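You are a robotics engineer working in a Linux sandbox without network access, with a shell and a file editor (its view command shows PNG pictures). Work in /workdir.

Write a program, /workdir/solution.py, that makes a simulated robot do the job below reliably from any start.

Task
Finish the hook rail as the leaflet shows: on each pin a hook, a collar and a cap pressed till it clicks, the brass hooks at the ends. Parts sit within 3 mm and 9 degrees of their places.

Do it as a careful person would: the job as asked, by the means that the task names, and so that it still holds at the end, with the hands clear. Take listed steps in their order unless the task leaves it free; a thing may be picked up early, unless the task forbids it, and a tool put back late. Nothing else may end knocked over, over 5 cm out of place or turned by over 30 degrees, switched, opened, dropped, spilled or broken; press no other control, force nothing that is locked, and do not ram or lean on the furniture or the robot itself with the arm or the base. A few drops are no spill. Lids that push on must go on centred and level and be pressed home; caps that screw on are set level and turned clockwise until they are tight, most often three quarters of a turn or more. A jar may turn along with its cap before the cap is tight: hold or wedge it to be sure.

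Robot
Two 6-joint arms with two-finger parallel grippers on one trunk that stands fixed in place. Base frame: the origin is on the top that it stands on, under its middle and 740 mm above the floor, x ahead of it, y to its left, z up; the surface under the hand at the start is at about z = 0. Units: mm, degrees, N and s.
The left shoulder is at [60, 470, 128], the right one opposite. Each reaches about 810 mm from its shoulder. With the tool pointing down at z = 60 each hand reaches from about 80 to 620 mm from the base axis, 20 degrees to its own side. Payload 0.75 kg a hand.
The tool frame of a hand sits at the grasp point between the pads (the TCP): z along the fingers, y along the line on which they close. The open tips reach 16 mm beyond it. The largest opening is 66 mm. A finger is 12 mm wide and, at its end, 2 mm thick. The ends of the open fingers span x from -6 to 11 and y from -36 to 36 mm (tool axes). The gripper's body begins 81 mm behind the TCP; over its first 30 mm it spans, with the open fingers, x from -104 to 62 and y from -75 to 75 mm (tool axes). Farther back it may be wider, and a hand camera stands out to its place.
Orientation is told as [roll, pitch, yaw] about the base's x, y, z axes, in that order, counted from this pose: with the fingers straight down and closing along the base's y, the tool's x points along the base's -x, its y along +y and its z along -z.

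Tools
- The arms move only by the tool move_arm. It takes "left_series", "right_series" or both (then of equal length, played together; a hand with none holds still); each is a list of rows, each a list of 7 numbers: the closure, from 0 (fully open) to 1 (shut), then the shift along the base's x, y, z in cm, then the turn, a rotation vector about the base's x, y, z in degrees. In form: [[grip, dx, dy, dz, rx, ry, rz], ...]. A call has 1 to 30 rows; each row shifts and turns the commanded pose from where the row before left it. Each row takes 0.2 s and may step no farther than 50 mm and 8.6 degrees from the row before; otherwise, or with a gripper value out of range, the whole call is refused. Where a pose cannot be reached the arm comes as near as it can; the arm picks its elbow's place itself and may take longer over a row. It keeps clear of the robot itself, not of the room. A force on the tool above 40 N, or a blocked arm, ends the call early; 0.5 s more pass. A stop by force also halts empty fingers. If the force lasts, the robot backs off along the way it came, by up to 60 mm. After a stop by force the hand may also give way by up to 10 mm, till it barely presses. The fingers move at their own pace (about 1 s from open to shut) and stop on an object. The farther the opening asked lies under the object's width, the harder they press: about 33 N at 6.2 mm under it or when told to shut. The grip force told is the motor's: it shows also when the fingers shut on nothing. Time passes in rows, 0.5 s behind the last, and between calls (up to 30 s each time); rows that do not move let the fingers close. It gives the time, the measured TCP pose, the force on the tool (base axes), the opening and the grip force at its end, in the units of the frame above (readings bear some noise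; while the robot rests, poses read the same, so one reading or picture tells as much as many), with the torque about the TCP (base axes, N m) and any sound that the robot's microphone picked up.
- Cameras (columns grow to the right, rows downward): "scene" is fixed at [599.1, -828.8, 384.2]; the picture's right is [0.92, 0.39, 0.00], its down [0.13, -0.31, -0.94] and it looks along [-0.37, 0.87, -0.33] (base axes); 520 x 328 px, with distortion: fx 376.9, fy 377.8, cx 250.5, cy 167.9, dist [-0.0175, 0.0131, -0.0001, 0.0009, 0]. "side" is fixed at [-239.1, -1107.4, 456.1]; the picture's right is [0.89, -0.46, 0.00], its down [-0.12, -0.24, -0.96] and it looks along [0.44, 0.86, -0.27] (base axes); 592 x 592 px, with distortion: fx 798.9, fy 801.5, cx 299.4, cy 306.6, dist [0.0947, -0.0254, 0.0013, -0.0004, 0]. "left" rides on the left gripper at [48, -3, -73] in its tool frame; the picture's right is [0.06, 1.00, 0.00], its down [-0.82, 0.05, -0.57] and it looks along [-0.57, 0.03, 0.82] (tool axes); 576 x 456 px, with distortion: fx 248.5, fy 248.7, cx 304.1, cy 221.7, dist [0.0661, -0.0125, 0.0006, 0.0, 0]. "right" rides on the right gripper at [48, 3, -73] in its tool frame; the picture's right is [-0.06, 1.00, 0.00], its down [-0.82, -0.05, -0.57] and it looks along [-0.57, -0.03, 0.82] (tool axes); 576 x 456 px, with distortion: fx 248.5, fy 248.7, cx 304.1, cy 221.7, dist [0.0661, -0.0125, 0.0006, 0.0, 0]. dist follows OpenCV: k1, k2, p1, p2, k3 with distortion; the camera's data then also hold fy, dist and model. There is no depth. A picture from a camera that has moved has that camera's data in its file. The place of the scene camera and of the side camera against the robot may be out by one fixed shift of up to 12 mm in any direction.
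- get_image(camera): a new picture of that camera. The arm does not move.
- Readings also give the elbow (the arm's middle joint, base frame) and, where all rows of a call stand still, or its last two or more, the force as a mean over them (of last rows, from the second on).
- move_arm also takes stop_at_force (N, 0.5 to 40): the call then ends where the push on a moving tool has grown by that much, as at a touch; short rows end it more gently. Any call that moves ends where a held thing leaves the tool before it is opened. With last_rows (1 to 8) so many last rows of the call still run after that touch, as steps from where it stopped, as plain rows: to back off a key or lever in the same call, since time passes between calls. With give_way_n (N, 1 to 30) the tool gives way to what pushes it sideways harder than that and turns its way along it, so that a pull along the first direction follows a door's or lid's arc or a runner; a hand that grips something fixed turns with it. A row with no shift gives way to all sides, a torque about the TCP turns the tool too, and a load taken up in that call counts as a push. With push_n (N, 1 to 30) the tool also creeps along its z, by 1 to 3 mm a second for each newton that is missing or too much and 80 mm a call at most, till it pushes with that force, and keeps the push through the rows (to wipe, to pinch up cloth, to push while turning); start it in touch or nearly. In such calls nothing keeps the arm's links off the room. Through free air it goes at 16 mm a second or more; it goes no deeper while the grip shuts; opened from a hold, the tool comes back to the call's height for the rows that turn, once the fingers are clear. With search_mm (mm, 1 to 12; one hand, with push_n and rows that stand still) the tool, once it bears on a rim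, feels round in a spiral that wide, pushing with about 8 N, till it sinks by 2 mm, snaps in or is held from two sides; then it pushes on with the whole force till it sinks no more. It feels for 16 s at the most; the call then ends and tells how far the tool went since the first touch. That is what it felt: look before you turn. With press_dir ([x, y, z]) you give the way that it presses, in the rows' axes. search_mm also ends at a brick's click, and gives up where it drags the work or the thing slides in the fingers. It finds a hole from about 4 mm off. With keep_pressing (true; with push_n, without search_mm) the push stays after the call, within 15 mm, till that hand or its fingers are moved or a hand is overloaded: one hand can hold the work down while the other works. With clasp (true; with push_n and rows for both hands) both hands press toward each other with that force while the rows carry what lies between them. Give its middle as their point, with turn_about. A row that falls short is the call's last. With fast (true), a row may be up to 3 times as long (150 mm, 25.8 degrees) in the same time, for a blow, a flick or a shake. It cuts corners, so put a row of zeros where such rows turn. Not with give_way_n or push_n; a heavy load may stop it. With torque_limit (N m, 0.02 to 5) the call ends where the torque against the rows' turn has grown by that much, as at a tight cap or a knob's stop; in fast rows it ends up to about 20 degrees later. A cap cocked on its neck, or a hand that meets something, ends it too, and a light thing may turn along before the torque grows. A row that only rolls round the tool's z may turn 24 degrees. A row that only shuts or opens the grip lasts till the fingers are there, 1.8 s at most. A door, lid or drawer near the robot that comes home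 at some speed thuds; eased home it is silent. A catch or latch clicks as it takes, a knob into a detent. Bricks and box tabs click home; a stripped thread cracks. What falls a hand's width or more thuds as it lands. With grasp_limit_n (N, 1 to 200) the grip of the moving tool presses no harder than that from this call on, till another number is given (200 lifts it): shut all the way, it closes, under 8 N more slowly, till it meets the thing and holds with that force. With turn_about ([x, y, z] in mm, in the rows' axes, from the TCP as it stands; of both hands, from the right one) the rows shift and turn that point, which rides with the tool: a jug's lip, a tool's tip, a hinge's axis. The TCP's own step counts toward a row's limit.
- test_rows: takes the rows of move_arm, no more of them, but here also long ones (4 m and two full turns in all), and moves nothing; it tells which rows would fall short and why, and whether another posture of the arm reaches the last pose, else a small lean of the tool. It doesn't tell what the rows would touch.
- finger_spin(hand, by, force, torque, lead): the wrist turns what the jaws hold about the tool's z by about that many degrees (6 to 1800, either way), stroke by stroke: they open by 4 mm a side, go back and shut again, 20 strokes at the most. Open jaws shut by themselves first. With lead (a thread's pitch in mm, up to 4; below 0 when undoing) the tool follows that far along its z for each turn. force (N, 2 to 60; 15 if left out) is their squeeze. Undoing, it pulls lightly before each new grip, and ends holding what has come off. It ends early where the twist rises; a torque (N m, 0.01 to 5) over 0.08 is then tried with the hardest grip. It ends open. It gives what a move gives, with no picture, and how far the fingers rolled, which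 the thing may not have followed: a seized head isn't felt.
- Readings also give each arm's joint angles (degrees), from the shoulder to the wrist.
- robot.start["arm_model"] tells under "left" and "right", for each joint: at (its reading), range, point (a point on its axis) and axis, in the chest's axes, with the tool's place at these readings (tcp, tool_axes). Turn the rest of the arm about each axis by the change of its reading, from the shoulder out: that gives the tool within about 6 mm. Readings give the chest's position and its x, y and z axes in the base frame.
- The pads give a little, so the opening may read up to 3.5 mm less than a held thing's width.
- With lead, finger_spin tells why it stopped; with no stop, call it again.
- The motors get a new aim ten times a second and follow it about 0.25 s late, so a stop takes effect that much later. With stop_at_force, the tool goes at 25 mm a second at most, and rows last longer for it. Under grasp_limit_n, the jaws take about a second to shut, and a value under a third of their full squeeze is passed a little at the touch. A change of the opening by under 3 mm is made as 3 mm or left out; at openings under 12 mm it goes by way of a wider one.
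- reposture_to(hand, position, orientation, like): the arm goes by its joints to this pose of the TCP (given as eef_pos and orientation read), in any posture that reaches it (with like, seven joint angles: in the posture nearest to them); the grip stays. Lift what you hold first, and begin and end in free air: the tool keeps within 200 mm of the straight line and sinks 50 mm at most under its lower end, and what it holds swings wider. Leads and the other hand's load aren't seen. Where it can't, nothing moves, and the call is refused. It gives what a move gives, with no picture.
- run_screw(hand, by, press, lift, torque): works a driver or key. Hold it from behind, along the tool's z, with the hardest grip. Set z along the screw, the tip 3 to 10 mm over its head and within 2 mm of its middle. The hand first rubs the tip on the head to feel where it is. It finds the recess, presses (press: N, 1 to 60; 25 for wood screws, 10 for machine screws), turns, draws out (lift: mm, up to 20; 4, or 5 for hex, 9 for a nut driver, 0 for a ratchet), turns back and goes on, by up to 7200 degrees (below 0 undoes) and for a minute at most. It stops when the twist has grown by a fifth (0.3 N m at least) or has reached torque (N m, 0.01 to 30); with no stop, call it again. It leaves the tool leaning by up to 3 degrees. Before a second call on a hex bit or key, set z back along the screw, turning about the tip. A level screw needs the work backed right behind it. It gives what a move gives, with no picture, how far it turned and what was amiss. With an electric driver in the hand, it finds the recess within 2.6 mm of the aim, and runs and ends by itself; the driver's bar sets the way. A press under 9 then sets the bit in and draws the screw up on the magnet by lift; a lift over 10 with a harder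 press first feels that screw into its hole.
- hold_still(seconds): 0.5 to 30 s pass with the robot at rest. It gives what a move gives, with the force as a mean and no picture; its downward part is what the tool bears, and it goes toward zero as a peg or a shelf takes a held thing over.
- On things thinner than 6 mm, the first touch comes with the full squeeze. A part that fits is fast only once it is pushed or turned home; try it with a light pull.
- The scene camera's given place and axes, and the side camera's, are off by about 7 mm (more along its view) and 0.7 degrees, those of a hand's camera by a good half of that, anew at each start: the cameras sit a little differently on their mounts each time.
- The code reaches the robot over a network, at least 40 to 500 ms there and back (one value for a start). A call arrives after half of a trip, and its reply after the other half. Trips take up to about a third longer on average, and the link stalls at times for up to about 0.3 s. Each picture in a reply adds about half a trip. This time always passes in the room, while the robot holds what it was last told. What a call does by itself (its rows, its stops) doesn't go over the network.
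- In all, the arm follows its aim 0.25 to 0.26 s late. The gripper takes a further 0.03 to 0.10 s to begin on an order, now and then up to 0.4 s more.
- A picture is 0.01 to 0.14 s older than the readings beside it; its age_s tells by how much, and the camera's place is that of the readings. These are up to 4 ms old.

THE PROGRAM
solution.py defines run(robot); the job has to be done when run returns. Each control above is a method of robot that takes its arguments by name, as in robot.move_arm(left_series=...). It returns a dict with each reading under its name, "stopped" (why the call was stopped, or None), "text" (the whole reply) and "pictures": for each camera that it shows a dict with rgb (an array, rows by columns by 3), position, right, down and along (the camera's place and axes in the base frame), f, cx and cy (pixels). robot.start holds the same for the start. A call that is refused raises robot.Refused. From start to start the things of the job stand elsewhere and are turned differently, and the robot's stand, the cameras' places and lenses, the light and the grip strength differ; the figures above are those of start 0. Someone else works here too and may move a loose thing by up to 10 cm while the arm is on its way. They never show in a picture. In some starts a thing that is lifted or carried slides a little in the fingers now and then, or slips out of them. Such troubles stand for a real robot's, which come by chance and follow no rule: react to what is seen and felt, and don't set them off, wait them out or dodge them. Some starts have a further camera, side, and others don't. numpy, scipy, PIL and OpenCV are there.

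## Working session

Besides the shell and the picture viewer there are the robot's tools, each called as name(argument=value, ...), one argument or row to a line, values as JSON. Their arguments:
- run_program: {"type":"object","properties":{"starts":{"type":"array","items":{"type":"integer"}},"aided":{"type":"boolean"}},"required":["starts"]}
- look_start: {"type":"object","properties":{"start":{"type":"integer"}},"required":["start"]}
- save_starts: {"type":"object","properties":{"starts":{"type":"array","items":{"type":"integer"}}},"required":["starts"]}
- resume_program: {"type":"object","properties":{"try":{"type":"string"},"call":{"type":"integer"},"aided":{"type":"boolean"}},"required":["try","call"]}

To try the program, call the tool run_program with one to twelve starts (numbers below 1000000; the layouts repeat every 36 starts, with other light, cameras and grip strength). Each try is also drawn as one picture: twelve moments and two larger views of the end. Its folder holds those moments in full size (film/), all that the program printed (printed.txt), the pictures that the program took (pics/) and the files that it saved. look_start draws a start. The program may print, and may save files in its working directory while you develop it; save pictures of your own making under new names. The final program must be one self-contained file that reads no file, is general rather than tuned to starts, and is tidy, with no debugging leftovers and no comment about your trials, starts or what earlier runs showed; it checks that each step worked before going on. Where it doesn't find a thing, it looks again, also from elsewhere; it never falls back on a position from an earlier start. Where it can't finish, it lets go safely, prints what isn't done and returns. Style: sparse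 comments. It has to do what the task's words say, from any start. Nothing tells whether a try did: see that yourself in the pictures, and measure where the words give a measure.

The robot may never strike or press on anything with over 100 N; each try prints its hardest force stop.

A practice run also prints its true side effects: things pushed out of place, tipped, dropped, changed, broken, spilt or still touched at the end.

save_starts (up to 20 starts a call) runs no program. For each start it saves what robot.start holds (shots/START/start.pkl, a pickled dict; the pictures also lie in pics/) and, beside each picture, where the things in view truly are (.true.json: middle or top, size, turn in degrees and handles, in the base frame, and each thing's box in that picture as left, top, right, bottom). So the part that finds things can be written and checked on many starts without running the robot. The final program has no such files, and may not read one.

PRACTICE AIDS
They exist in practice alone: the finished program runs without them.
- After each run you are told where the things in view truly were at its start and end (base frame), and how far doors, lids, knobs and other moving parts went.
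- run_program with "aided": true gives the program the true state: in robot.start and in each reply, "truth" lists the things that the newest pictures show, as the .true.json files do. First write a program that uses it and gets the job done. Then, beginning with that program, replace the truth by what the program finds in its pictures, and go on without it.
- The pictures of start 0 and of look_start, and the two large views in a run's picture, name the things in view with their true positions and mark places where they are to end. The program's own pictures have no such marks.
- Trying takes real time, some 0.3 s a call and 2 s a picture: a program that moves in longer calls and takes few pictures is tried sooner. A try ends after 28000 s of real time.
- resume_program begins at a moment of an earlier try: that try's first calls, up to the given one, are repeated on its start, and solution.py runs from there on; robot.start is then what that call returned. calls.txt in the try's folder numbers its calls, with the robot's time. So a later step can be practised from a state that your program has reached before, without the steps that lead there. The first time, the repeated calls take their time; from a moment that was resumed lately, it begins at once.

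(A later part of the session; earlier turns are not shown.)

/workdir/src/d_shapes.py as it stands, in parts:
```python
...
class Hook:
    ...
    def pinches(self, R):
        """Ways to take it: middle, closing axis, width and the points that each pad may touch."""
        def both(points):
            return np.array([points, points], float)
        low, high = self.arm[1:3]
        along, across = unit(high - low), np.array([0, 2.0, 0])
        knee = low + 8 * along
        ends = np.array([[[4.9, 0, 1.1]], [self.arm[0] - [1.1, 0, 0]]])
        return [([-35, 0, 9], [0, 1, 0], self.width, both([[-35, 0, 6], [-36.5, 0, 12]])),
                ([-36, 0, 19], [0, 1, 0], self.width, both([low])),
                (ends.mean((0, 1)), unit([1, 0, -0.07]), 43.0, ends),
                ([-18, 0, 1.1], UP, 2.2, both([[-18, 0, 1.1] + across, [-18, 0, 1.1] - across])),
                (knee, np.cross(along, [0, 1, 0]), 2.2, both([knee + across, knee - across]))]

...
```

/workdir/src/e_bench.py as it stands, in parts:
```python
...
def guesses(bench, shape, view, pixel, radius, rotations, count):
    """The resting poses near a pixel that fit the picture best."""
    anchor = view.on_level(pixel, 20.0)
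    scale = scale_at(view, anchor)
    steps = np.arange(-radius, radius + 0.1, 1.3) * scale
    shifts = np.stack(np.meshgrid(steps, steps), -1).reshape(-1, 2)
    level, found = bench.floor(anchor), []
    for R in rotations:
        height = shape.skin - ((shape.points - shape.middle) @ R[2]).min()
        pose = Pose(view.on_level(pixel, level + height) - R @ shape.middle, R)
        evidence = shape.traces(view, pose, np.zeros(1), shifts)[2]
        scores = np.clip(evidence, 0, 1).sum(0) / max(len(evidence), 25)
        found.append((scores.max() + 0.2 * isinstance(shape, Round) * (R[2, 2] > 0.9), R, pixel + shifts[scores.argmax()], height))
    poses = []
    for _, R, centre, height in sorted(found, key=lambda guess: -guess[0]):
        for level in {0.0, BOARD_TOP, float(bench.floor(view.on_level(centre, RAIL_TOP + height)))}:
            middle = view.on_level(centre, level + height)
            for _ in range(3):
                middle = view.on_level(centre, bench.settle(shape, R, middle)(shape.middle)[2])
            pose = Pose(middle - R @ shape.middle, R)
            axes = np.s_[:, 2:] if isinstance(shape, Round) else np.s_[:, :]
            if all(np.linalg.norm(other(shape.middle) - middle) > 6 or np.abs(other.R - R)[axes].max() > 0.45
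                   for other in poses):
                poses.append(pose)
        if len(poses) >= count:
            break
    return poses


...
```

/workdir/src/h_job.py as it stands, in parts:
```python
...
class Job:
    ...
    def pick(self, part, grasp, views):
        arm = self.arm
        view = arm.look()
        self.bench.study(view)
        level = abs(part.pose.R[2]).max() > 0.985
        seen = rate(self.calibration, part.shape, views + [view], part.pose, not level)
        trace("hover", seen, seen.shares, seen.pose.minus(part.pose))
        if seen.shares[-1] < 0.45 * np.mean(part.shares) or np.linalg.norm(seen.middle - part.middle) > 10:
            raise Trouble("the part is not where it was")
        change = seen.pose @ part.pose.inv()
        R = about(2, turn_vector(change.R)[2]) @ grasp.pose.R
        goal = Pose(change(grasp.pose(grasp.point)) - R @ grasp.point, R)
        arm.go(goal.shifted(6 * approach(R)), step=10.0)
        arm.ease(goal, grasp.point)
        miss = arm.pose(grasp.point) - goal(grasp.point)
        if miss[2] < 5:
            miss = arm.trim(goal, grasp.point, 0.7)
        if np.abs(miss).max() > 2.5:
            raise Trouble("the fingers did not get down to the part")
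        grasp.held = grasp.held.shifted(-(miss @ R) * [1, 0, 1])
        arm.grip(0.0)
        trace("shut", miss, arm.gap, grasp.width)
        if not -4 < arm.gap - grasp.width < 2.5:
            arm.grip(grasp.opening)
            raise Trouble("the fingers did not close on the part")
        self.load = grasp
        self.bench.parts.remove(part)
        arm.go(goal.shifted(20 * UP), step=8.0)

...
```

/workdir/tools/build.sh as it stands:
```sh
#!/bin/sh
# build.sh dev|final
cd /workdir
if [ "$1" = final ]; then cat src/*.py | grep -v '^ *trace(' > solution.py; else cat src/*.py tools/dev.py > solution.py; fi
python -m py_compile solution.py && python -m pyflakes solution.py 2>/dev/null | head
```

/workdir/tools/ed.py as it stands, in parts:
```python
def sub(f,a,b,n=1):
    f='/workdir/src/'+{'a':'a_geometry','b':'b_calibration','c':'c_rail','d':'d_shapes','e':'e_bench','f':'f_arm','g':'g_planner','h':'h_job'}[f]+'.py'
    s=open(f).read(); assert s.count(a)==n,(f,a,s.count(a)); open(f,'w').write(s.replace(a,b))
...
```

```bash
cd /workdir; cat src/f_arm.py src/g_planner.py
```

```text
class Trouble(Exception):
    """A move or a step did not come out as it should."""


class Slack:
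    """Learns how far each joint's aim has to lead the joint against sag and friction.
    Per joint: sag, friction, friction under load, and local changes of sag and friction;
    then the offset between the aim as reckoned here and the robot's own."""
    PRIOR = np.radians([[0, 0.15, 0], [-0.13, 0.5, 0.08], [-0.11, 0.3, 0.08],
                        [0, 0.22, 0], [0, 0.2, 0], [0, 0.18, 0]])
    SPREAD = np.radians([[0, 0.06, 0], [0.03, 0.12, 0.02], [0.05, 0.15, 0.02],
                         [0, 0.06, 0], [0, 0.06, 0], [0, 0.06, 0]])
    LOCAL = np.radians([[0.12, 0.05], [0.2, 0.1], [0.22, 0.12], [0.12, 0.05], [0.15, 0.05], [0.15, 0.05]])
    OFFSET = np.r_[1.5, 1.5, 4.0, np.radians([1.0, 1.0, 0.3])]

    def __init__(self, chain):
        self.chain = chain
        self.x = np.r_[self.PRIOR.ravel(), np.zeros(18)]
        self.P = np.diag(np.r_[self.SPREAD.ravel(), self.LOCAL.ravel(), self.OFFSET] ** 2)

    def terms(self, q, way):
        g, H = self.chain.weights(q), np.zeros((6, 36))
        for j in range(6):
            H[j, 3 * j:3 * j + 3] = g[j], way[j], way[j] * abs(g[j])
            H[j, 18 + 2 * j:20 + 2 * j] = 1, way[j]
        H[:, 30:] = np.linalg.pinv(self.chain.jacobian(q))
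        H[:, 33:] = H[:, 33:] @ self.chain.forward(q).R
        return H

    def lead(self, q, way):
        return self.terms(q, way) @ self.x

    def forget(self, travel):
        keep = np.ones(36)
        keep[18:30] = np.repeat(np.exp(-0.03 - np.degrees(travel + 0.3 * travel.max()) / 12), 2)
        self.x *= keep
        self.P *= np.outer(keep, keep)
        self.P[18:30, 18:30] += np.diag((1 - keep[18:30] ** 2) * self.LOCAL.ravel() ** 2)

    def lose_offset(self):
        self.x[30:], self.P[30:], self.P[:, 30:] = 0, 0, 0
        self.P[30:, 30:] = np.diag((2 * self.OFFSET) ** 2)

    def learn(self, q, way, lead, noise):
        H = self.terms(q, way)
        for j in np.flatnonzero(way):
            spread = H[j] @ self.P @ H[j] + noise[j] ** 2
            miss = lead[j] - H[j] @ self.x
            gain = self.P @ H[j] / max(spread, miss ** 2 / 9)
            self.x += gain * miss
            self.P -= np.outer(gain, H[j] @ self.P)


class Arm:
    OPEN = 66.0
    GIVE = np.radians(0.16) / 1000

    def __init__(self, robot, side, calibration):
        self.robot, self.side, self.calibration = robot, side, calibration
        self.chain = calibration.chains[side]
        self.slack = Slack(self.chain)
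        self.closure, self.heard = 0.0, ""
        self.take(robot.start)
        self.aim = self.read.shifted([0, 0, 8])

    def take(self, reply):
        R = Rotation.from_euler("xyz", reply[self.side + "_orientation"], degrees=True).as_matrix()
        self.read = Pose(reply[self.side + "_eef_pos"], R @ DOWN)
        self.q = self.chain.inverse(self.read)
        self.gap = reply[self.side + "_finger_gap"]
        self.reply = reply

    @property
    def pose(self):
        return self.calibration.tool(self.side, self.q)

    @property
    def clicked(self):
        return "snap" in self.heard or "click" in self.heard

    def joints(self, pose):
        return self.calibration.joints(self.side, pose)

    def margin(self, pose):
        return self.chain.margin(self.joints(pose))

    def jacobian(self, q, point):
        J = self.chain.jacobian(q + self.calibration.bias(self.side, q))
        J[:3] += np.cross(J[3:].T, self.calibration.tool(self.side, q).R @ point).T
        return J

    def look(self):
        view = View(self.robot.get_image(camera=self.side)["pictures"][self.side], self.side, self.q, self.gap)
        self.calibration.place(view)
        return view

    def play(self, aims):
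        rows = []
        for aim in aims:
            step = aim.minus(self.aim)
            n = int(max(np.linalg.norm(step[:3]) / 48, np.degrees(np.linalg.norm(step[3:])) / 8.3)) + 1
            rows += [[self.closure, *(step[:3] / n / 10), *np.degrees(step[3:] / n)]] * n
            self.aim = aim
        for batch in np.array_split(rows, (len(rows) + 29) // 30):
            try:
                self.take(self.robot.move_arm(**{self.side + "_series": batch.tolist()}))
                self.heard += str(self.reply.get("heard") or "")
                stopped = self.reply["stopped"]
            except self.robot.Refused:
                stopped = "a move was refused"
            if stopped:
                self.slack.lose_offset()
                self.aim = self.chain.forward(self.q + self.slack.lead(self.q, np.zeros(6)))
                raise Trouble(stopped)

    def follow(self, path, free=True):
        """Runs through the joint angles, then eases the aims back so that the joints stay put."""
        start, travel = self.q, np.abs(np.diff([self.q, *path], axis=0)).sum(0)
        self.slack.forget(travel)
        aims, last, way, pace = [], self.q, np.zeros(6), np.zeros(6)
        for q in path:
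            moving = np.abs(q - last) > np.radians(0.02)
            way, pace = np.where(moving, np.sign(q - last), way), np.abs(q - last)
            last = np.where(moving, q, last)
            lead = self.slack.lead(q, way)
            aims.append(self.chain.forward(q + lead))
        rest = self.slack.lead(q, 0 * way)
        self.play(aims + aims[-1:] * 2 + [self.chain.forward(q + rest)])
        if free:
            went = np.sign(self.q - start)
            crept = (went != way) & (np.abs(self.q - start) > np.radians(0.12)) & (travel < np.radians(0.7))
            self.slack.learn(self.q, np.where(crept, went, way), q + np.where(crept, rest, lead) - self.q,
                             np.radians(0.05) + 0.02 * pace)

    def line(self, q0, q1, step):
        a, b = self.chain.forward(q0), self.chain.forward(q1)
        swing = max(np.abs(q1 - q0)[3:].max(), np.linalg.norm(b.minus(a)[3:]))
        n = int(max(np.linalg.norm(b.p - a.p) / step, np.degrees(swing) / 7.5)) + 1
        path = []
        for t in np.arange(1, n + 1) / n:
            mixed = q0 + t * (q1 - q0)
            q = self.chain.inverse(Pose(a.p + t * (b.p - a.p), self.chain.forward(mixed).R))
            path.append(q if self.chain.margin(q) > -2 and abs(q[5] - mixed[5]) < 1 else mixed)
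        return path

    def go(self, *poses, step=35.0, free=True):
        path = [self.q]
        for pose in poses:
            path += self.line(path[-1], self.joints(pose), step)
        self.follow(path[1:], free)

    def ease(self, goal, point=(0, 0, 0), joints=(1, 3, 4, 5), step=4.0, free=True):
        """Brings a point of the tool to its place in the goal with few joints, for less stick-slip."""
        q, joints = self.q.copy(), list(joints)
        weights = np.r_[1, 1, float(1 in joints), 5, 5, 50]
        for _ in range(3):
            tool = self.calibration.tool(self.side, q)
            J = self.jacobian(q, point)
            miss = np.r_[goal(point) - tool(point), goal.minus(tool)[3:]]
            q[joints] += np.linalg.lstsq(J[:, joints] * weights[:, None], miss * weights, rcond=None)[0]
        if np.abs(q - self.q)[5] < np.radians(0.3):
            q[5] = self.q[5]
        n = int(np.linalg.norm(goal(point) - self.pose(point)) / step) + 1
        self.follow([self.q + (q - self.q) * t / n for t in range(1, n + 1)], free)

    def trim(self, goal, point, within, height=1.0):
        """Corrects the place of a point of the tool, growing more lenient; gives what remains."""
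        for lenience in (1.0, 1.0, 1.3, 1.6, 2.0, 2.4):
            miss = goal(point) - self.pose(point)
            lean = np.degrees(np.linalg.norm(goal.minus(self.pose)[3:]))
            if lean > 2.0 * lenience or np.hypot(*miss[:2]) > 5:
                self.go(goal, step=8)
            elif abs(miss[2]) > height * lenience:
                self.ease(goal, point)
            elif np.hypot(*miss[:2]) > within * lenience:
                self.ease(goal, point, (3, 4, 5))
            else:
                break
        return self.pose(point) - goal(point)

    def feel_down(self, origin, point, depth, enough, radii):
        """Sinks a point of the tool toward a depth over the origin; while something holds it up
        above the height that is enough, it circles with the wrist. Tells whether it got there."""
        q, J = self.q.copy(), self.jacobian(self.q, point)
        q[1] += (depth - (self.pose(point) - origin)[2]) / J[2, 1]
        self.follow([(self.q + q) / 2, q], False)
        off = (self.pose(point) - origin)[:2]
        for radius in radii:
            if (self.pose(point) - origin)[2] < enough:
                break
            path = np.tile(q, (11, 1))
            angles = np.arange(11) * np.pi / 5
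            path[:, 3:5] += np.linalg.solve(J[:2, 3:5], (radius * np.c_[np.cos(angles), np.sin(angles)] - off).T).T
            self.follow(list(path), False)
        return (self.pose(point) - origin)[2] < enough

    def press(self, q, point, force):
        """Leads the shoulder and the elbow from q by as much as a downward force bends them."""
        bend = -self.GIVE * force * self.jacobian(q, point)[2] * [0, 1, 1, 0, 0, 0]
        self.follow([q + 0.85 * bend, q + bend], False)

    def relax(self):
        self.follow([self.q], False)

    def grip(self, gap):
        self.closure = 1 - gap / self.OPEN
        self.play([self.aim] * 2)


def lofted(sections, spacing):
    """Points on a body that is given by rectangles: z, x from, x to, y from, y to."""
    sections, points = np.array(sections, float), []
    depths = np.linspace(sections[0, 0], sections[-1, 0], int(np.ptp(sections[:, 0]) / spacing) + 2)
    for z in depths:
        x0, x1, y0, y1 = (np.interp(-z, -sections[:, 0], column) for column in sections.T[1:])
        xs, ys = (np.linspace(a, b, int((b - a) / spacing) + 2) for a, b in ((x0, x1), (y0, y1)))
        points += [(x, y, z) for x in xs for y in ys if z == depths[0] or x in (x0, x1) or y in (y0, y1)]
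    return np.array(points)


TIP = lofted([(16, -1.6, 8.1, 0, 2), (-20, -14.5, 15.5, 3.6, 17.5)], 4.5)
LINK = lofted([(-20, -14.5, 15.5, 3.6, 17.5), (-45, -28, 25, 3, 25), (-81, -30, 30, 0, 42)], 16)
BODY = np.vstack([lofted([(-81, -30, 30, -75, 75), (-125, -40, 40, -75, 75), (-150, -45, 45, -45, 45),
                          (-240, -50, 50, -50, 50)], 22),
                  lofted([(-73, 40, 63, -15, 15), (-100, 30, 63, -15, 15)], 16),
                  lofted([(-95, -104, -30, -25, 25), (-125, -118, -30, -25, 25)], 18)])
ATTITUDES = np.array([about(0, roll) @ about(1, pitch) @ DOWN for roll in np.radians([0, -4, 4, -8, 8])
                      for pitch in np.radians(np.arange(-55, 56, 2.5))])
CRAMPED = 7.0


def jaws(points, gap):
    one = points + [0, gap / 2, 0]
    return np.r_[one, one * [1, -1, 1]]


def hull(gap):
    return np.r_[jaws(LINK, gap), BODY]


def pad_margin(points, length=22.0):
    """How far inside the finger's outline, up to this length, points of the tool frame lie."""
    x, back = points[..., 0], 16 - points[..., 2]
    return np.min([back, length - back, 0.94 * (x + 1.6 + 0.358 * back), 0.98 * (8.1 + 0.205 * back - x)], 0)


def snags(points, gap):
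    """Whether points of the tool frame lie in the way of fingers that are this far apart."""
    aside = np.abs(points[..., 1]) - gap / 2
    return ((pad_margin(points, 60.0) > -2) & (aside > 0) & (aside < 20)).any(-1)


def approach(R):
    """The steepest way out that runs along the fingers' faces."""
    return unit(UP - R[2, 1] * R[:, 1])


def reaches(arm, pose, rise=40.0):
    return min(arm.margin(pose), arm.margin(pose.shifted(rise * UP))) > 4


def facing(arm, place):
    """The hand straight down at a place, with the wrist in the middle of its range."""
    x, y, _ = place - arm.chain.shoulder
    return hand_down(place, np.arctan2(y, x))


def leaned(arm, pose, rise=0.0):
    """The pose, leaning outward as far as it takes to reach it, or None."""
    axis = unit(np.cross(pose.p - arm.chain.shoulder, UP))
    poses = (Pose(pose.p, turn(axis * angle) @ pose.R) for angle in np.radians([0, 5, 10, 15, 22, 30]))
    return next((pose for pose in poses if reaches(arm, pose, rise)), None)


class Grasp:
    """A pinch of a part: the tool's pose, the pinched point in the tool and the part in the tool."""

    def __init__(self, part, pose, point, width, opening, cost):
        self.shape, self.pose, self.point, self.held = part.shape, pose, np.array(point), pose.inv() @ part.pose
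        self.width, self.opening, self.cost = width, opening, cost
        self.failures = 0

    @property
    def points(self):
        return self.held(self.shape.points)


class Room:
    """Plans grasps, releases and routes that clear the bench and the given parts."""

    def __init__(self, bench, parts):
        relief = bench.relief(parts)
        self.bench, self.parts = bench, parts
        self.grown = [cv2.dilate(relief, disc(size)) for size in (3, 7, 11)]

    def clearance(self, points, growth):
        return (points[..., 2] - self.grown[growth][self.bench.index(points)]).min(-1)

    def tightness(self, R, places, width, opening):
        """The cost of having the hand at each place; infinite where it would touch something."""
        places = np.reshape(places, (-1, 1, 3))
        body = hull(opening) @ R.T + places
        free = self.clearance(body, 1) > 2
        if not free.any():
            return np.full(len(free), np.inf)
        tips = np.r_[jaws(TIP, opening), jaws(TIP, width)] @ R.T + places
        near, far = self.clearance(tips, 0), self.clearance(body, 2)
        cost = (0.4 * np.clip(2.4 - near, 0, None) + 0.6 * (self.clearance(tips, 1) < 0)
                + 0.3 * (self.clearance(tips, 2) < 0) + np.where(far > 4, 0.04 * np.clip(18 - far, 0, None), CRAMPED))
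        return np.where((near > 0.5) & free, cost, np.inf)

    def plain_grasps(self, arm, part):
        """Grasps from straight above, as they are needed to put a part on its pin."""
        shape, found = part.shape, []
        if part.pose.R[2, 2] < 0.98:
            return found
        yaw = np.arctan2(part.pose.R[1, 0], part.pose.R[0, 0])
        for spin in np.radians(np.arange(0, 360, 15)) if isinstance(shape, Round) else [0.0]:
            level = Part(shape, Pose(part.pose.p, about(2, yaw + spin)))
            pose = level.pose @ shape.hold
            for opening, cost in ((36.0, 0.0), (shape.width + 12, 0.4)) if reaches(arm, pose) else ():
                cost += self.tightness(pose.R, pose.p, shape.width, opening)[0]
                cost += 0.1 * abs(arm.joints(pose)[5] - arm.q[5])
                found.append(Grasp(level, pose, [3.25, 0, 13], shape.width, opening, cost))
        return sorted((grasp for grasp in found if grasp.cost < CRAMPED), key=lambda grasp: grasp.cost)

    def grasps(self, arm, part):
        """Every way to pinch a part, with the hand leaning as far as there is room."""
        found = []
        points = np.array([(x, 0, z) for x in (3.25, 0.5, 6, -2, 8.5, -3.5, 10) for z in (12, 13.5, 10, 15, 7)])
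        for centre, axis, width, contacts in part.shape.pinches(part.pose.R):
            axis, centre = part.pose.R @ axis, part.pose(centre)
            if abs(axis[2]) > 0.65:
                continue
            z = unit(axis[2] * axis - UP)
            for y in (axis, -axis):
                for pitch in np.radians(np.arange(-55, 56, 5)):
                    R = np.c_[np.cross(y, z), y, z] @ about(1, pitch)
                    if not reaches(arm, Pose(centre - R @ points[0], R)):
                        continue
                    margins = pad_margin((part.pose(contacts) - centre) @ R + points[:, None, None]).max(2).min(1)
                    base = np.where(margins > 1.4, 0.5 * np.clip(4 - margins, 0, None), np.inf)
                    base += 0.4 * abs(pitch) + abs(axis[2]) + 0.7 * (width < 6)
                    inside = (part.points - centre) @ R + points[:, None]
                    base[snags(inside, width + 2)] = np.inf
                    passing = np.concatenate([inside - out * approach(R) @ R for out in (8, 16, 24)], 1)
                    for opening, cost in ((width + 16, 0.0), (width + 9, 0.5)) if base.min() < np.inf else ():
                        places = centre - points @ R.T
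                        costs = self.tightness(R, places, width, opening)
                        if abs(axis[2]) > 0.1:
                            costs = np.maximum(costs, self.tightness(R, places + 22 * approach(R), opening, opening))
                        costs += np.where(snags(passing, opening - 5), np.inf, base + cost)
                        for k in np.argsort(costs)[:3]:
                            if costs[k] < np.inf:
                                found.append(Grasp(part, Pose(places[k], R), points[k], width, opening, costs[k]))
        return found

    def landings(self, grasp):
        """Attitudes in which to let go over a flat top, best first:
        cost, the tool's turn, its height over the top and whether the part will stand."""
        shape, ups = grasp.shape, ATTITUDES[:, 2]
        lowest = (grasp.points @ ups.T).min(0) - shape.skin
        tips = (jaws(TIP[:12], grasp.opening) @ ups.T).min(0)
        heights = np.max([-lowest, 1.2 - tips, 8 - (hull(grasp.opening) @ ups.T).min(0)], 0)
        drops = heights + lowest
        standing, lying = shape.tilts(ups @ grasp.held.R)
        stands = standing < 0.6 * shape.topples
        costs = np.where(stands, 2 * standing / shape.topples, np.where(lying < 0.45, 6 + lying, np.inf))
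        costs += drops * np.where(stands, 0.1 / shape.topples, 0.1) + 0.4 * np.arccos(-ups[:, 2])
        costs[drops > 9] = np.inf
        return [(costs[k], ATTITUDES[k], heights[k], stands[k]) for k in np.argsort(costs)[:4] if costs[k] < np.inf]

    def spots(self, taker):
        """Free places on the board with their costs, best where both arms reach."""
        grid = [(x, y, BOARD_TOP) for x in (-135, -110, -85) for y in range(-400, 401, 25)]
        places = self.bench.frame(grid)
        costs = np.abs(places[:, 1]) / 150 + np.abs(np.array(grid)[:, 0] + 110) / 150
        costs += [0 if reaches(taker, facing(taker, place + 20 * UP), 100.0) else 3 for place in places]
        for part in self.parts:
            gaps = np.linalg.norm((places[:, None] - part.points[::4])[..., :2], axis=2).min(1)
            costs += np.clip(55 - gaps, 0, None) / 8
        return [(costs[k], places[k]) for k in np.argsort(costs)[:12]]

    def release(self, arm, grasp, taker, spots):
        """Cost and pose of the best release from which the taker can go on."""
        shape, options = grasp.shape, []
        for cost, attitude, height, stands in self.landings(grasp):
            for yaw in np.radians(np.arange(0, 360, 15)):
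                R = about(2, yaw) @ attitude
                for extra, place in spots:
                    pose = Pose(place - R @ grasp.held(shape.middle) * [1, 1, 0] + height * UP, R)
                    extra += 0.002 * np.linalg.norm(pose.p - arm.pose.p)
                    rest = R @ grasp.held.R
                    if not stands:
                        toward = rest[:, 2] @ unit((arm.chain.shoulder - place) * [1, 1, 0])
                        extra += abs(np.arccos(abs(toward) if shape is COLLAR else toward) - 0.55)
                    elif isinstance(shape, Hook):
                        extra += 0.3 * (1 - rest[0, 0])
                    options.append((cost + extra, pose, stands))
        best = np.inf, None
        for cost, pose, stands in sorted(options, key=lambda option: option[0]):
            if cost > best[0]:
                break
            if reaches(arm, pose, 70.0):
                if stands and isinstance(shape, Hook):
                    rest = pose @ grasp.held
                    again = Pose(rest.p, about(2, np.arctan2(rest.R[1, 0], rest.R[0, 0]))) @ shape.hold
                    cost += 2 * (taker.margin(again) < 15)
                cost += self.tightness(pose.R, pose.p + 2 * UP, grasp.width, grasp.opening)[0]
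                cost += 0.05 * abs(arm.joints(pose)[5] - arm.q[5])
                best = min(best, (cost, pose), key=lambda option: option[0])
        return best

    def restaging(self, arm, part, taker, scatter):
        """The best grasp for setting a part down anew, upright if that can be done, or None.
        Where there is no other, the closing fingers may twist the part a little."""
        spots, options = self.spots(taker), []
        twisted = (Part(part.shape, moved(part.shape, part.pose, np.r_[0, 0, 0, twist * UP]))
                   for twist in np.radians([0, 5, -5, 10, -10]))
        for grasp in next(filter(None, (self.grasps(arm, other) for other in twisted)), []):
            for cost, *_ in self.landings(grasp)[:1]:
                grasp.cost += scatter()
                options.append((grasp.cost + cost, grasp))
        best = np.inf, None
        for least, grasp in sorted(options, key=lambda option: option[0])[:25]:
            if least < best[0] - 0.7:
                total = grasp.cost + self.release(arm, grasp, taker, spots)[0]
                best = min(best, (total, grasp), key=lambda option: option[0])
        return best[1]

    def viewpoint(self, arm, point, height, earlier):
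        """A pose from which the hand's camera sees a point well, and otherwise than before."""
        options = []
        for yaw in np.radians(np.arange(0, 360, 20)):
            for back, aside in ((0, 0), (25, 0), (20, 45), (20, -45)):
                pose = leaned(arm, hand_down([*point[:2], height], yaw) @ Pose([-back, aside, 0]))
                tightness = self.tightness(pose.R, pose.p - 8 * UP, Arm.OPEN, Arm.OPEN)[0] if pose else np.inf
                if tightness >= CRAMPED:
                    continue
                sight = unit(pose([48, 0, -73]) - point)
                ray = point - 5 * UP + np.outer(np.arange(2, 90, 2.0), sight)
                cost = tightness + 0.5 * (self.bench.fixed[self.bench.index(ray)] > ray[:, 2]).sum()
                cost += 0.15 * abs(arm.joints(pose)[5] - arm.q[5]) + 3 * (1 + pose.R[2, 2]) + (back + abs(aside)) / 120
                for view in earlier:
                    cost += 6 * max(0.0, 0.4 - np.linalg.norm(sight - unit(view.pose.p - point)))
                options.append((cost, pose))
        return min(options, key=lambda option: option[0], default=(np.inf, None))[1]

    def route(self, arm, goal, load, lowest):
        """Poses that lead up, across and down to the goal, as low as clears everything."""
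        cloud = np.r_[jaws(TIP[::3], max(arm.gap, Arm.OPEN * (1 - arm.closure))), hull(arm.gap), load]

        def lifted(pose, level):
            pose = pose.shifted(max(level - pose(cloud)[:, 2].min(), 0) * UP)
            inward = unit((arm.chain.shoulder - pose.p) * [1, 1, 0])
            poses = [pose.shifted(inward * shift) for shift in range(0, 100, 5)]
            return next((pose for pose in poses if arm.margin(pose) > 2), pose)

        def drawn_in(pose):
            return pose.shifted([min(self.bench.frame.p[0] - 30 - pose.p[0], 0), 0, 0])

        best = -np.inf, None
        for level in [level for level in (48, 66, 85, 106, 130, 160) if level >= lowest]:
            first, last = lifted(arm.pose, level), lifted(goal, level)
            for poses in ([first, last], [first, drawn_in(first), drawn_in(last), last]):
                path = [q for a, b in zip(poses, poses[1:]) for q in arm.line(arm.joints(a), arm.joints(b), 15.0)]
                clear = min(self.clearance(arm.calibration.tool(arm.side, q)(cloud), 2) for q in path)
                best = max(best, (clear, poses), key=lambda option: option[0])
                if clear > 11:
                    return poses
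        return best[1]
```

```bash
cd /workdir; cat tools/ed.py; cat /tmp/p2.py; cat tools/dev.py | head -60; grep -h "^ *[0-9.]* *shut\|shut" runs/01[234]_start*/trace.txt | awk '$NF>40' | head -40
```

```text
def sub(f,a,b,n=1):
    f='/workdir/src/'+{'a':'a_geometry','b':'b_calibration','c':'c_rail','d':'d_shapes','e':'e_bench','f':'f_arm','g':'g_planner','h':'h_job'}[f]+'.py'
    s=open(f).read(); assert s.count(a)==n,(f,a,s.count(a)); open(f,'w').write(s.replace(a,b))
def between(f,a,z,b):
    """replaces from a up to (not including) z"""
    f='/workdir/src/'+{'a':'a_geometry','b':'b_calibration','c':'c_rail','d':'d_shapes','e':'e_bench','f':'f_arm','g':'g_planner','h':'h_job'}[f]+'.py'
    s=open(f).read(); assert s.count(a)==1,(f,a,s.count(a)); i=s.index(a); j=s.index(z,i+1) if z else len(s); open(f,'w').write(s[:i]+b+s[j:])
import sys,re,time; sys.path.insert(0,'/workdir/tools')
from scene import *
K={'steel':STEEL,'brass':BRASS,'colla':COLLAR,'cap':CAP}
for name in sys.argv[1:]:
    R=Run(name)
    for k,l in enumerate(R.trace):
        if ' grasp False' not in l: continue
        p=int(l.split()[2][1:]); ins=R.trace[k-1]; m=re.search(r'inspect (\w+) (\d) <(\w+) [\d.]+ (-?\d+),(-?\d+),(-?\d+)',ins)
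        if not m: print('??',ins); continue
        if m[3]!='steel': continue
        n=int(m[2]); views=[]
        for pp in range(p-n+1,p+1):
            j,v=R.job(pp); j.bench.study(v); views.append(v)
        sh=K[m[3]]; c=np.array([int(m[4]),int(m[5]),int(m[6])],float)
        part=identify(j.calibration,j.bench,views,Part(sh,Pose(c-sh.middle)))
        t0=time.time(); room=j.room(part); pl=room.plain_grasps(j.arm,part); g=pl[0] if pl else room.restaging(j.arm,part,j.arm,lambda:0)
        print(name[4:],p,ins.split(' ',4)[4],'| old',l.split('False')[1],'| new',part.shape.name[:3],f"{part.score:.2f} t{np.degrees(np.arccos(part.pose.R[2,2])):.0f}",'PLAIN'*bool(pl),g and f"w{g.width:.0f} o{g.opening:.0f} pt{g.point[[0,2]]} lean{np.degrees(np.arccos(-g.pose.R[2,2])):.0f} c{g.cost:.1f}",flush=True)


import pickle as _pickle, traceback as _traceback, time as _time
LOG, _STATE = [], dict(t=0, pics=0, truth=[], out=None, cpu=0)
_NAMES = {'tall brass hook': BRASS, 'short steel hook': STEEL, 'metal collar': COLLAR, 'cream dome cap': CAP}
def _num(v): return '[' + ' '.join('%.1f' % x if abs(x) >= 1 or x == 0 else '%.2f' % x for x in np.ravel(v)) + ']'
def _fmt(a):
    if isinstance(a, Part):
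        P = a.points; c = (P.min(0) + P.max(0)) / 2
        s = '<%s %.2f %d,%d,%d t%d' % (a.shape.name[:5], a.score, *c, np.degrees(np.arccos(np.clip(a.pose.R[2, 2], -1, 1))))
        T = [t for t in _STATE['truth'] if t['name'] in _NAMES and np.linalg.norm(t['centre'] - c) < 25]
        if T:
            t = min(T, key=lambda t: np.linalg.norm(t['centre'] - c))
            s += ' |%s%d,%d,%d t%d' % ('' if _NAMES[t['name']] is a.shape else 'WRONG ', *(c - t['centre']).round(), t['tilt'])
        return s + '>'
    if isinstance(a, Grasp): return '<w%.0f o%.0f pt%s lean%.0f c%.1f>' % (a.width, a.opening, _num(a.point), np.degrees(np.arccos(-a.pose.R[2, 2])), a.cost)
    if isinstance(a, (np.ndarray, list, tuple)): return _num(a)
    if isinstance(a, (float, np.floating)): return '%.2f' % a
    return str(a)
def trace(*args):
    _STATE['out'].write('%d c%d p%d ' % (_STATE['t'], len(LOG), _STATE['pics']) + ' '.join(map(_fmt, args)) + '\n'); _STATE['out'].flush()
class _Recorder:
    def __init__(self, robot): self.robot, self.start, self.Refused = robot, robot.start, robot.Refused
    def keep(self, kind, args, r):
        slim = {k: v for k, v in r.items() if k not in ('pictures', 'text')}
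        slim['pictures'] = {c: {k: v for k, v in p.items() if k != 'rgb'} for c, p in (r.get('pictures') or {}).items()}
        LOG.append((kind, args, slim)); _STATE['t'] = r.get('time_s', _STATE['t'])
        if kind == 'pic': _STATE['pics'] += 1; _STATE['truth'] = r.get('truth') or []
        if kind == 'move' and (r.get('heard') or r.get('stopped')): trace('!!', r.get('heard'), r.get('stopped'))
        return r
    def move_arm(self, **k): return self.keep('move', k, self.robot.move_arm(**k))
    def get_image(self, **k): return self.keep('pic', k, self.robot.get_image(**k))
_run = run
def run(robot, out=None):
    _STATE['out'] = out or open('trace.txt', 'w')
    try: _run(_Recorder(robot))
    except Exception:
        if out: raise
        trace(_traceback.format_exc()); print('CRASH', _traceback.format_exc()[-300:])
    finally:
        trace('END cpu', _time.process_time())
        if not out: _pickle.dump(SNAP, open('snap.pkl', 'wb'))
        if not out: _pickle.dump(({k: v for k, v in robot.start.items() if k != 'pictures'}, LOG), open('log.pkl', 'wb'))
SNAP, _JOB = [], []
def _wrap():
    import sys
    init, look = Job.__init__, Arm.look
    def new(self, robot): _JOB[:] = [self]; init(self, robot)
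    def snap(self):
        v, j = look(self), _JOB[0]; b = j.bench; pose = lambda p: (p.p.copy(), p.R.copy())
        f, stack = sys._getframe(1), []
        while f and f.f_code.co_name != 'run': stack.append(f.f_code.co_name); f = f.f_back
        SNAP.append(dict(side=self.side, q=self.q, gap=self.gap, x=j.calibration.x.copy(), P=j.calibration.P.copy(), stack=stack, call=len(LOG),
            frame=b and pose(b.frame), tint=b and dict(b.tint), parts=b and [(p.shape.name, pose(p.pose), p.score) for p in b.parts],
            fitted=[[s.name for s in l] for l in j.fitted], load=j.load and (j.load.shape.name, pose(j.load.held))))
        return v
    Job.__init__, Arm.look = new, snap
_wrap()
552 c215 p52 shut [0.02 -0.11 0.21] 42.80 43.00
544 c227 p58 shut [0.03 0.66 0.43] 43.00 43.00
449 c162 p45 shut [0.58 -0.11 0.96] 42.90 43.00
436 c168 p45 shut [0.58 0.23 0.86] 42.90 43.00
488 c187 p49 shut [-0.39 0.20 0.96] 42.90 43.00
433 c156 p41 shut [0.47 0.28 -0.98] 42.80 43.00
739 c259 p61 shut [0.05 0.22 -0.09] 43.10 43.00
903 c317 p95 shut [-0.09 -0.31 0.84] 42.90 43.00
389 c167 p45 shut [0.47 0.18 0.72] 43.00 43.00
467 c193 p57 shut [0.45 -0.31 0.37] 42.80 43.00
529 c213 p61 shut [-0.13 -0.22 0.93] 42.80 43.00
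579 c231 p65 shut [0.15 0.17 -0.31] 42.80 43.00
682 c274 p73 shut [0.73 -0.72 1.7] 42.80 43.00
429 c171 p45 shut [0.16 -0.26 0.45] 42.90 43.00
462 c182 p48 shut [-0.01 0.46 0.96] 41.50 43.00
597 c224 p59 shut [-0.33 -0.05 -0.29] 42.80 43.00
657 c243 p63 shut [-0.59 0.10 -0.21] 4.30 43.00
703 c256 p66 shut [-0.39 -0.44 -0.33] 42.80 43.00
```

```bash
cd /workdir; export OMP_NUM_THREADS=1
tools/build.sh dev
python /tmp/p2.py 014_start24 014_start10 013_start6 013_start14 013_start20 > /tmp/before.txt 2>&1
python - <<'E'
import sys; sys.path.insert(0,'tools')
from ed import *
sub('d','''        ends = np.array([[[4.9, 0, 1.1]], [self.arm[0] - [1.1, 0, 0]]])
''','''        ends = np.array([[[4.9, 0, 1.1]] * 2, [self.arm[0] + [-1.1, y, 0] for y in (-4.23, 4.23)]])
''')
sub('h','''        if not -4 < arm.gap - grasp.width < 2.5:
''','''        give = 0.9 if grasp.width > 40 and part.failures < 3 else 4.0
        if not -give < arm.gap - grasp.width < 2.5:
''')
sub('e','''        found.append((scores.max() + 0.2 * isinstance(shape, Round) * (R[2, 2] > 0.9), R, pixel + shifts[scores.argmax()], height))
''','''        upright = isinstance(shape, Round) and R[2, 2] > 0.9
        found.append((scores.max() + 0.2 * upright, R, pixel + shifts[scores.argmax()], height))
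''')
E
tools/build.sh dev
python /tmp/p2.py 014_start24 014_start10 013_start6 013_start14 013_start20 > /tmp/after.txt 2>&1
cut -d'|' -f1,3- /tmp/before.txt; echo; cut -d'|' -f1,3- /tmp/after.txt
```

```text
start24 44 left 2 <steel 0.56 550,382,8 t92 | old  <w43 o52 pt[0.50 0.0 13.5] lean37 c2.8> | new ste 0.56 t92  w43 o52 pt[ 0.5 13.5] lean37 c2.8
start24 47 left 2 <steel 0.51 550,382,6 t92 | old  <w43 o59 pt[3.2 0.0 13.5] lean30 c2.2> | new ste 0.51 t93  w43 o59 pt[ 0.5 13.5] lean36 c2.4
start24 54 left 2 <steel 0.50 556,355,6 t85 | old  <w2 o18 pt[3.2 0.0 13.5] lean3 c0.8> | new ste 0.51 t87  w2 o18 pt[ 3.25 13.5 ] lean2 c0.7
start24 58 right 2 <steel 0.69 248,9,23 t89 | old  <w43 o59 pt[3.2 0.0 12.0] lean1 c0.7> | new ste 0.69 t90  w43 o59 pt[ 3.25 12.  ] lean1 c0.7
start24 62 right 2 <steel 0.61 255,-6,24 t92 | old  <w43 o59 pt[0.50 0.0 13.5] lean35 c1.6> | new ste 0.62 t93  w43 o59 pt[ 0.5 13.5] lean35 c1.5
start24 65 right 2 <steel 0.61 247,15,23 t89 | old  <w43 o59 pt[0.50 0.0 13.5] lean35 c1.8> | new ste 0.62 t89  w2 o18 pt[ 3.25 15.  ] lean1 c1.5
start10 44 left 2 <steel 0.57 438,520,6 t90 | old  <w43 o59 pt[0.50 0.0 13.5] lean35 c2.5> | new ste 0.57 t91  w43 o59 pt[ 0.5 13.5] lean35 c2.5
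start6 42 left 1 <steel 0.70 443,368,37 t0 | old  <w11 o27 pt[3.2 0.0 12.0] lean1 c0.0> | new ste 0.71 t1  w11 o27 pt[ 3.25 12.  ] lean1 c0.0
start6 56 left 2 <steel 0.52 555,302,5 t92 | old  <w43 o52 pt[3.2 0.0 12.0] lean15 c1.9> | new ste 0.60 t92  w43 o52 pt[ 3.25 13.5 ] lean20 c2.3
start6 60 left 2 <steel 0.63 260,7,24 t91 | old  <w43 o59 pt[3.2 0.0 12.0] lean1 c0.2> | new ste 0.66 t91  w43 o59 pt[ 3.25 12.  ] lean1 c0.2
start6 64 left 2 <steel 0.64 258,8,23 t90 | old  <w43 o59 pt[3.2 0.0 12.0] lean1 c0.6> | new ste 0.64 t91  w43 o59 pt[ 3.25 12.  ] lean1 c0.6
start6 68 left 2 <steel 0.60 258,7,24 t89 | old  <w2 o18 pt[3.2 0.0 12.0] lean0 c0.7> | new ste 0.61 t90  w43 o59 pt[ 3.25 13.5 ] lean30 c1.9
start6 72 left 2 <steel 0.77 259,8,24 t89 | old  <w43 o59 pt[3.2 0.0 13.5] lean35 c1.9> | new ste 0.79 t90  w43 o59 pt[ 3.25 13.5 ] lean35 c1.9
start14 35 left 1 <steel 0.89 386,180,37 t0 | old  <w11 o20 pt[0.50 0.0 10.0] lean5 c0.8> | new ste 0.89 t1  w11 o27 pt[ 0.5 10. ] lean0 c0.9
start14 90 left 2 <steel 0.54 547,265,6 t92 | old  <w2 o18 pt[3.2 0.0 13.5] lean2 c0.7> | new ste 0.55 t92  w2 o18 pt[ 0.5 12. ] lean2 c0.7
start14 94 right 2 <steel 0.62 260,5,23 t89 | old  <w43 o59 pt[3.2 0.0 13.5] lean25 c2.0> | new ste 0.64 t89  w43 o59 pt[ 3.25 13.5 ] lean25 c2.0
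start20 44 left 2 <steel 0.56 548,395,5 t89 | old  <w43 o59 pt[0.50 0.0 13.5] lean30 c2.6> | new ste 0.68 t89  w43 o59 pt[ 3.25 13.5 ] lean25 c2.3

start24 44 left 2 <steel 0.56 550,382,8 t92 | old  <w43 o52 pt[0.50 0.0 13.5] lean37 c2.8> | new ste 0.56 t92  w43 o59 pt[-2.  13.5] lean37 c2.0
start24 47 left 2 <steel 0.51 550,382,6 t92 | old  <w43 o59 pt[3.2 0.0 13.5] lean30 c2.2> | new ste 0.51 t93  w43 o59 pt[ 0.5 13.5] lean36 c2.4
start24 54 left 2 <steel 0.50 556,355,6 t85 | old  <w2 o18 pt[3.2 0.0 13.5] lean3 c0.8> | new ste 0.51 t87  w2 o18 pt[ 3.25 13.5 ] lean2 c0.7
start24 58 right 2 <steel 0.69 248,9,23 t89 | old  <w43 o59 pt[3.2 0.0 12.0] lean1 c0.7> | new ste 0.69 t90  w43 o59 pt[ 3.25 12.  ] lean1 c0.6
start24 62 right 2 <steel 0.61 255,-6,24 t92 | old  <w43 o59 pt[0.50 0.0 13.5] lean35 c1.6> | new ste 0.62 t93  w43 o59 pt[ 6. 12.] lean55 c1.6
start24 65 right 2 <steel 0.61 247,15,23 t89 | old  <w43 o59 pt[0.50 0.0 13.5] lean35 c1.8> | new ste 0.62 t89  w2 o18 pt[ 3.25 15.  ] lean1 c1.5
start10 44 left 2 <steel 0.57 438,520,6 t90 | old  <w43 o59 pt[0.50 0.0 13.5] lean35 c2.5> | new ste 0.57 t91  w43 o59 pt[ 6. 12.] lean50 c2.5
start6 42 left 1 <steel 0.70 443,368,37 t0 | old  <w11 o27 pt[3.2 0.0 12.0] lean1 c0.0> | new ste 0.71 t1  w11 o27 pt[ 3.25 12.  ] lean1 c0.0
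start6 56 left 2 <steel 0.52 555,302,5 t92 | old  <w43 o52 pt[3.2 0.0 12.0] lean15 c1.9> | new ste 0.60 t92  w43 o59 pt[ 3.25 15.  ] lean15 c1.7
start6 60 left 2 <steel 0.63 260,7,24 t91 | old  <w43 o59 pt[3.2 0.0 12.0] lean1 c0.2> | new ste 0.66 t91  w43 o59 pt[ 3.25 12.  ] lean1 c0.0
start6 64 left 2 <steel 0.64 258,8,23 t90 | old  <w43 o59 pt[3.2 0.0 12.0] lean1 c0.6> | new ste 0.64 t91  w43 o59 pt[ 3.25 12.  ] lean1 c0.5
start6 68 left 2 <steel 0.60 258,7,24 t89 | old  <w2 o18 pt[3.2 0.0 12.0] lean0 c0.7> | new ste 0.61 t90  w43 o59 pt[ 0.5 12. ] lean30 c1.1
start6 72 left 2 <steel 0.77 259,8,24 t89 | old  <w43 o59 pt[3.2 0.0 13.5] lean35 c1.9> | new ste 0.79 t90  w43 o59 pt[ 0.5 12. ] lean35 c1.0
start14 35 left 1 <steel 0.89 386,180,37 t0 | old  <w11 o20 pt[0.50 0.0 10.0] lean5 c0.8> | new ste 0.89 t1  w11 o27 pt[ 0.5 10. ] lean0 c0.9
start14 90 left 2 <steel 0.54 547,265,6 t92 | old  <w2 o18 pt[3.2 0.0 13.5] lean2 c0.7> | new ste 0.55 t92  w2 o18 pt[ 0.5 12. ] lean2 c0.7
start14 94 right 2 <steel 0.62 260,5,23 t89 | old  <w43 o59 pt[3.2 0.0 13.5] lean25 c2.0> | new ste 0.64 t89  w43 o59 pt[ 0.5 12. ] lean25 c1.3
start20 44 left 2 <steel 0.56 548,395,5 t89 | old  <w43 o59 pt[0.50 0.0 13.5] lean30 c2.6> | new ste 0.68 t89  w43 o59 pt[ 3.25 13.5 ] lean25 c2.3
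```

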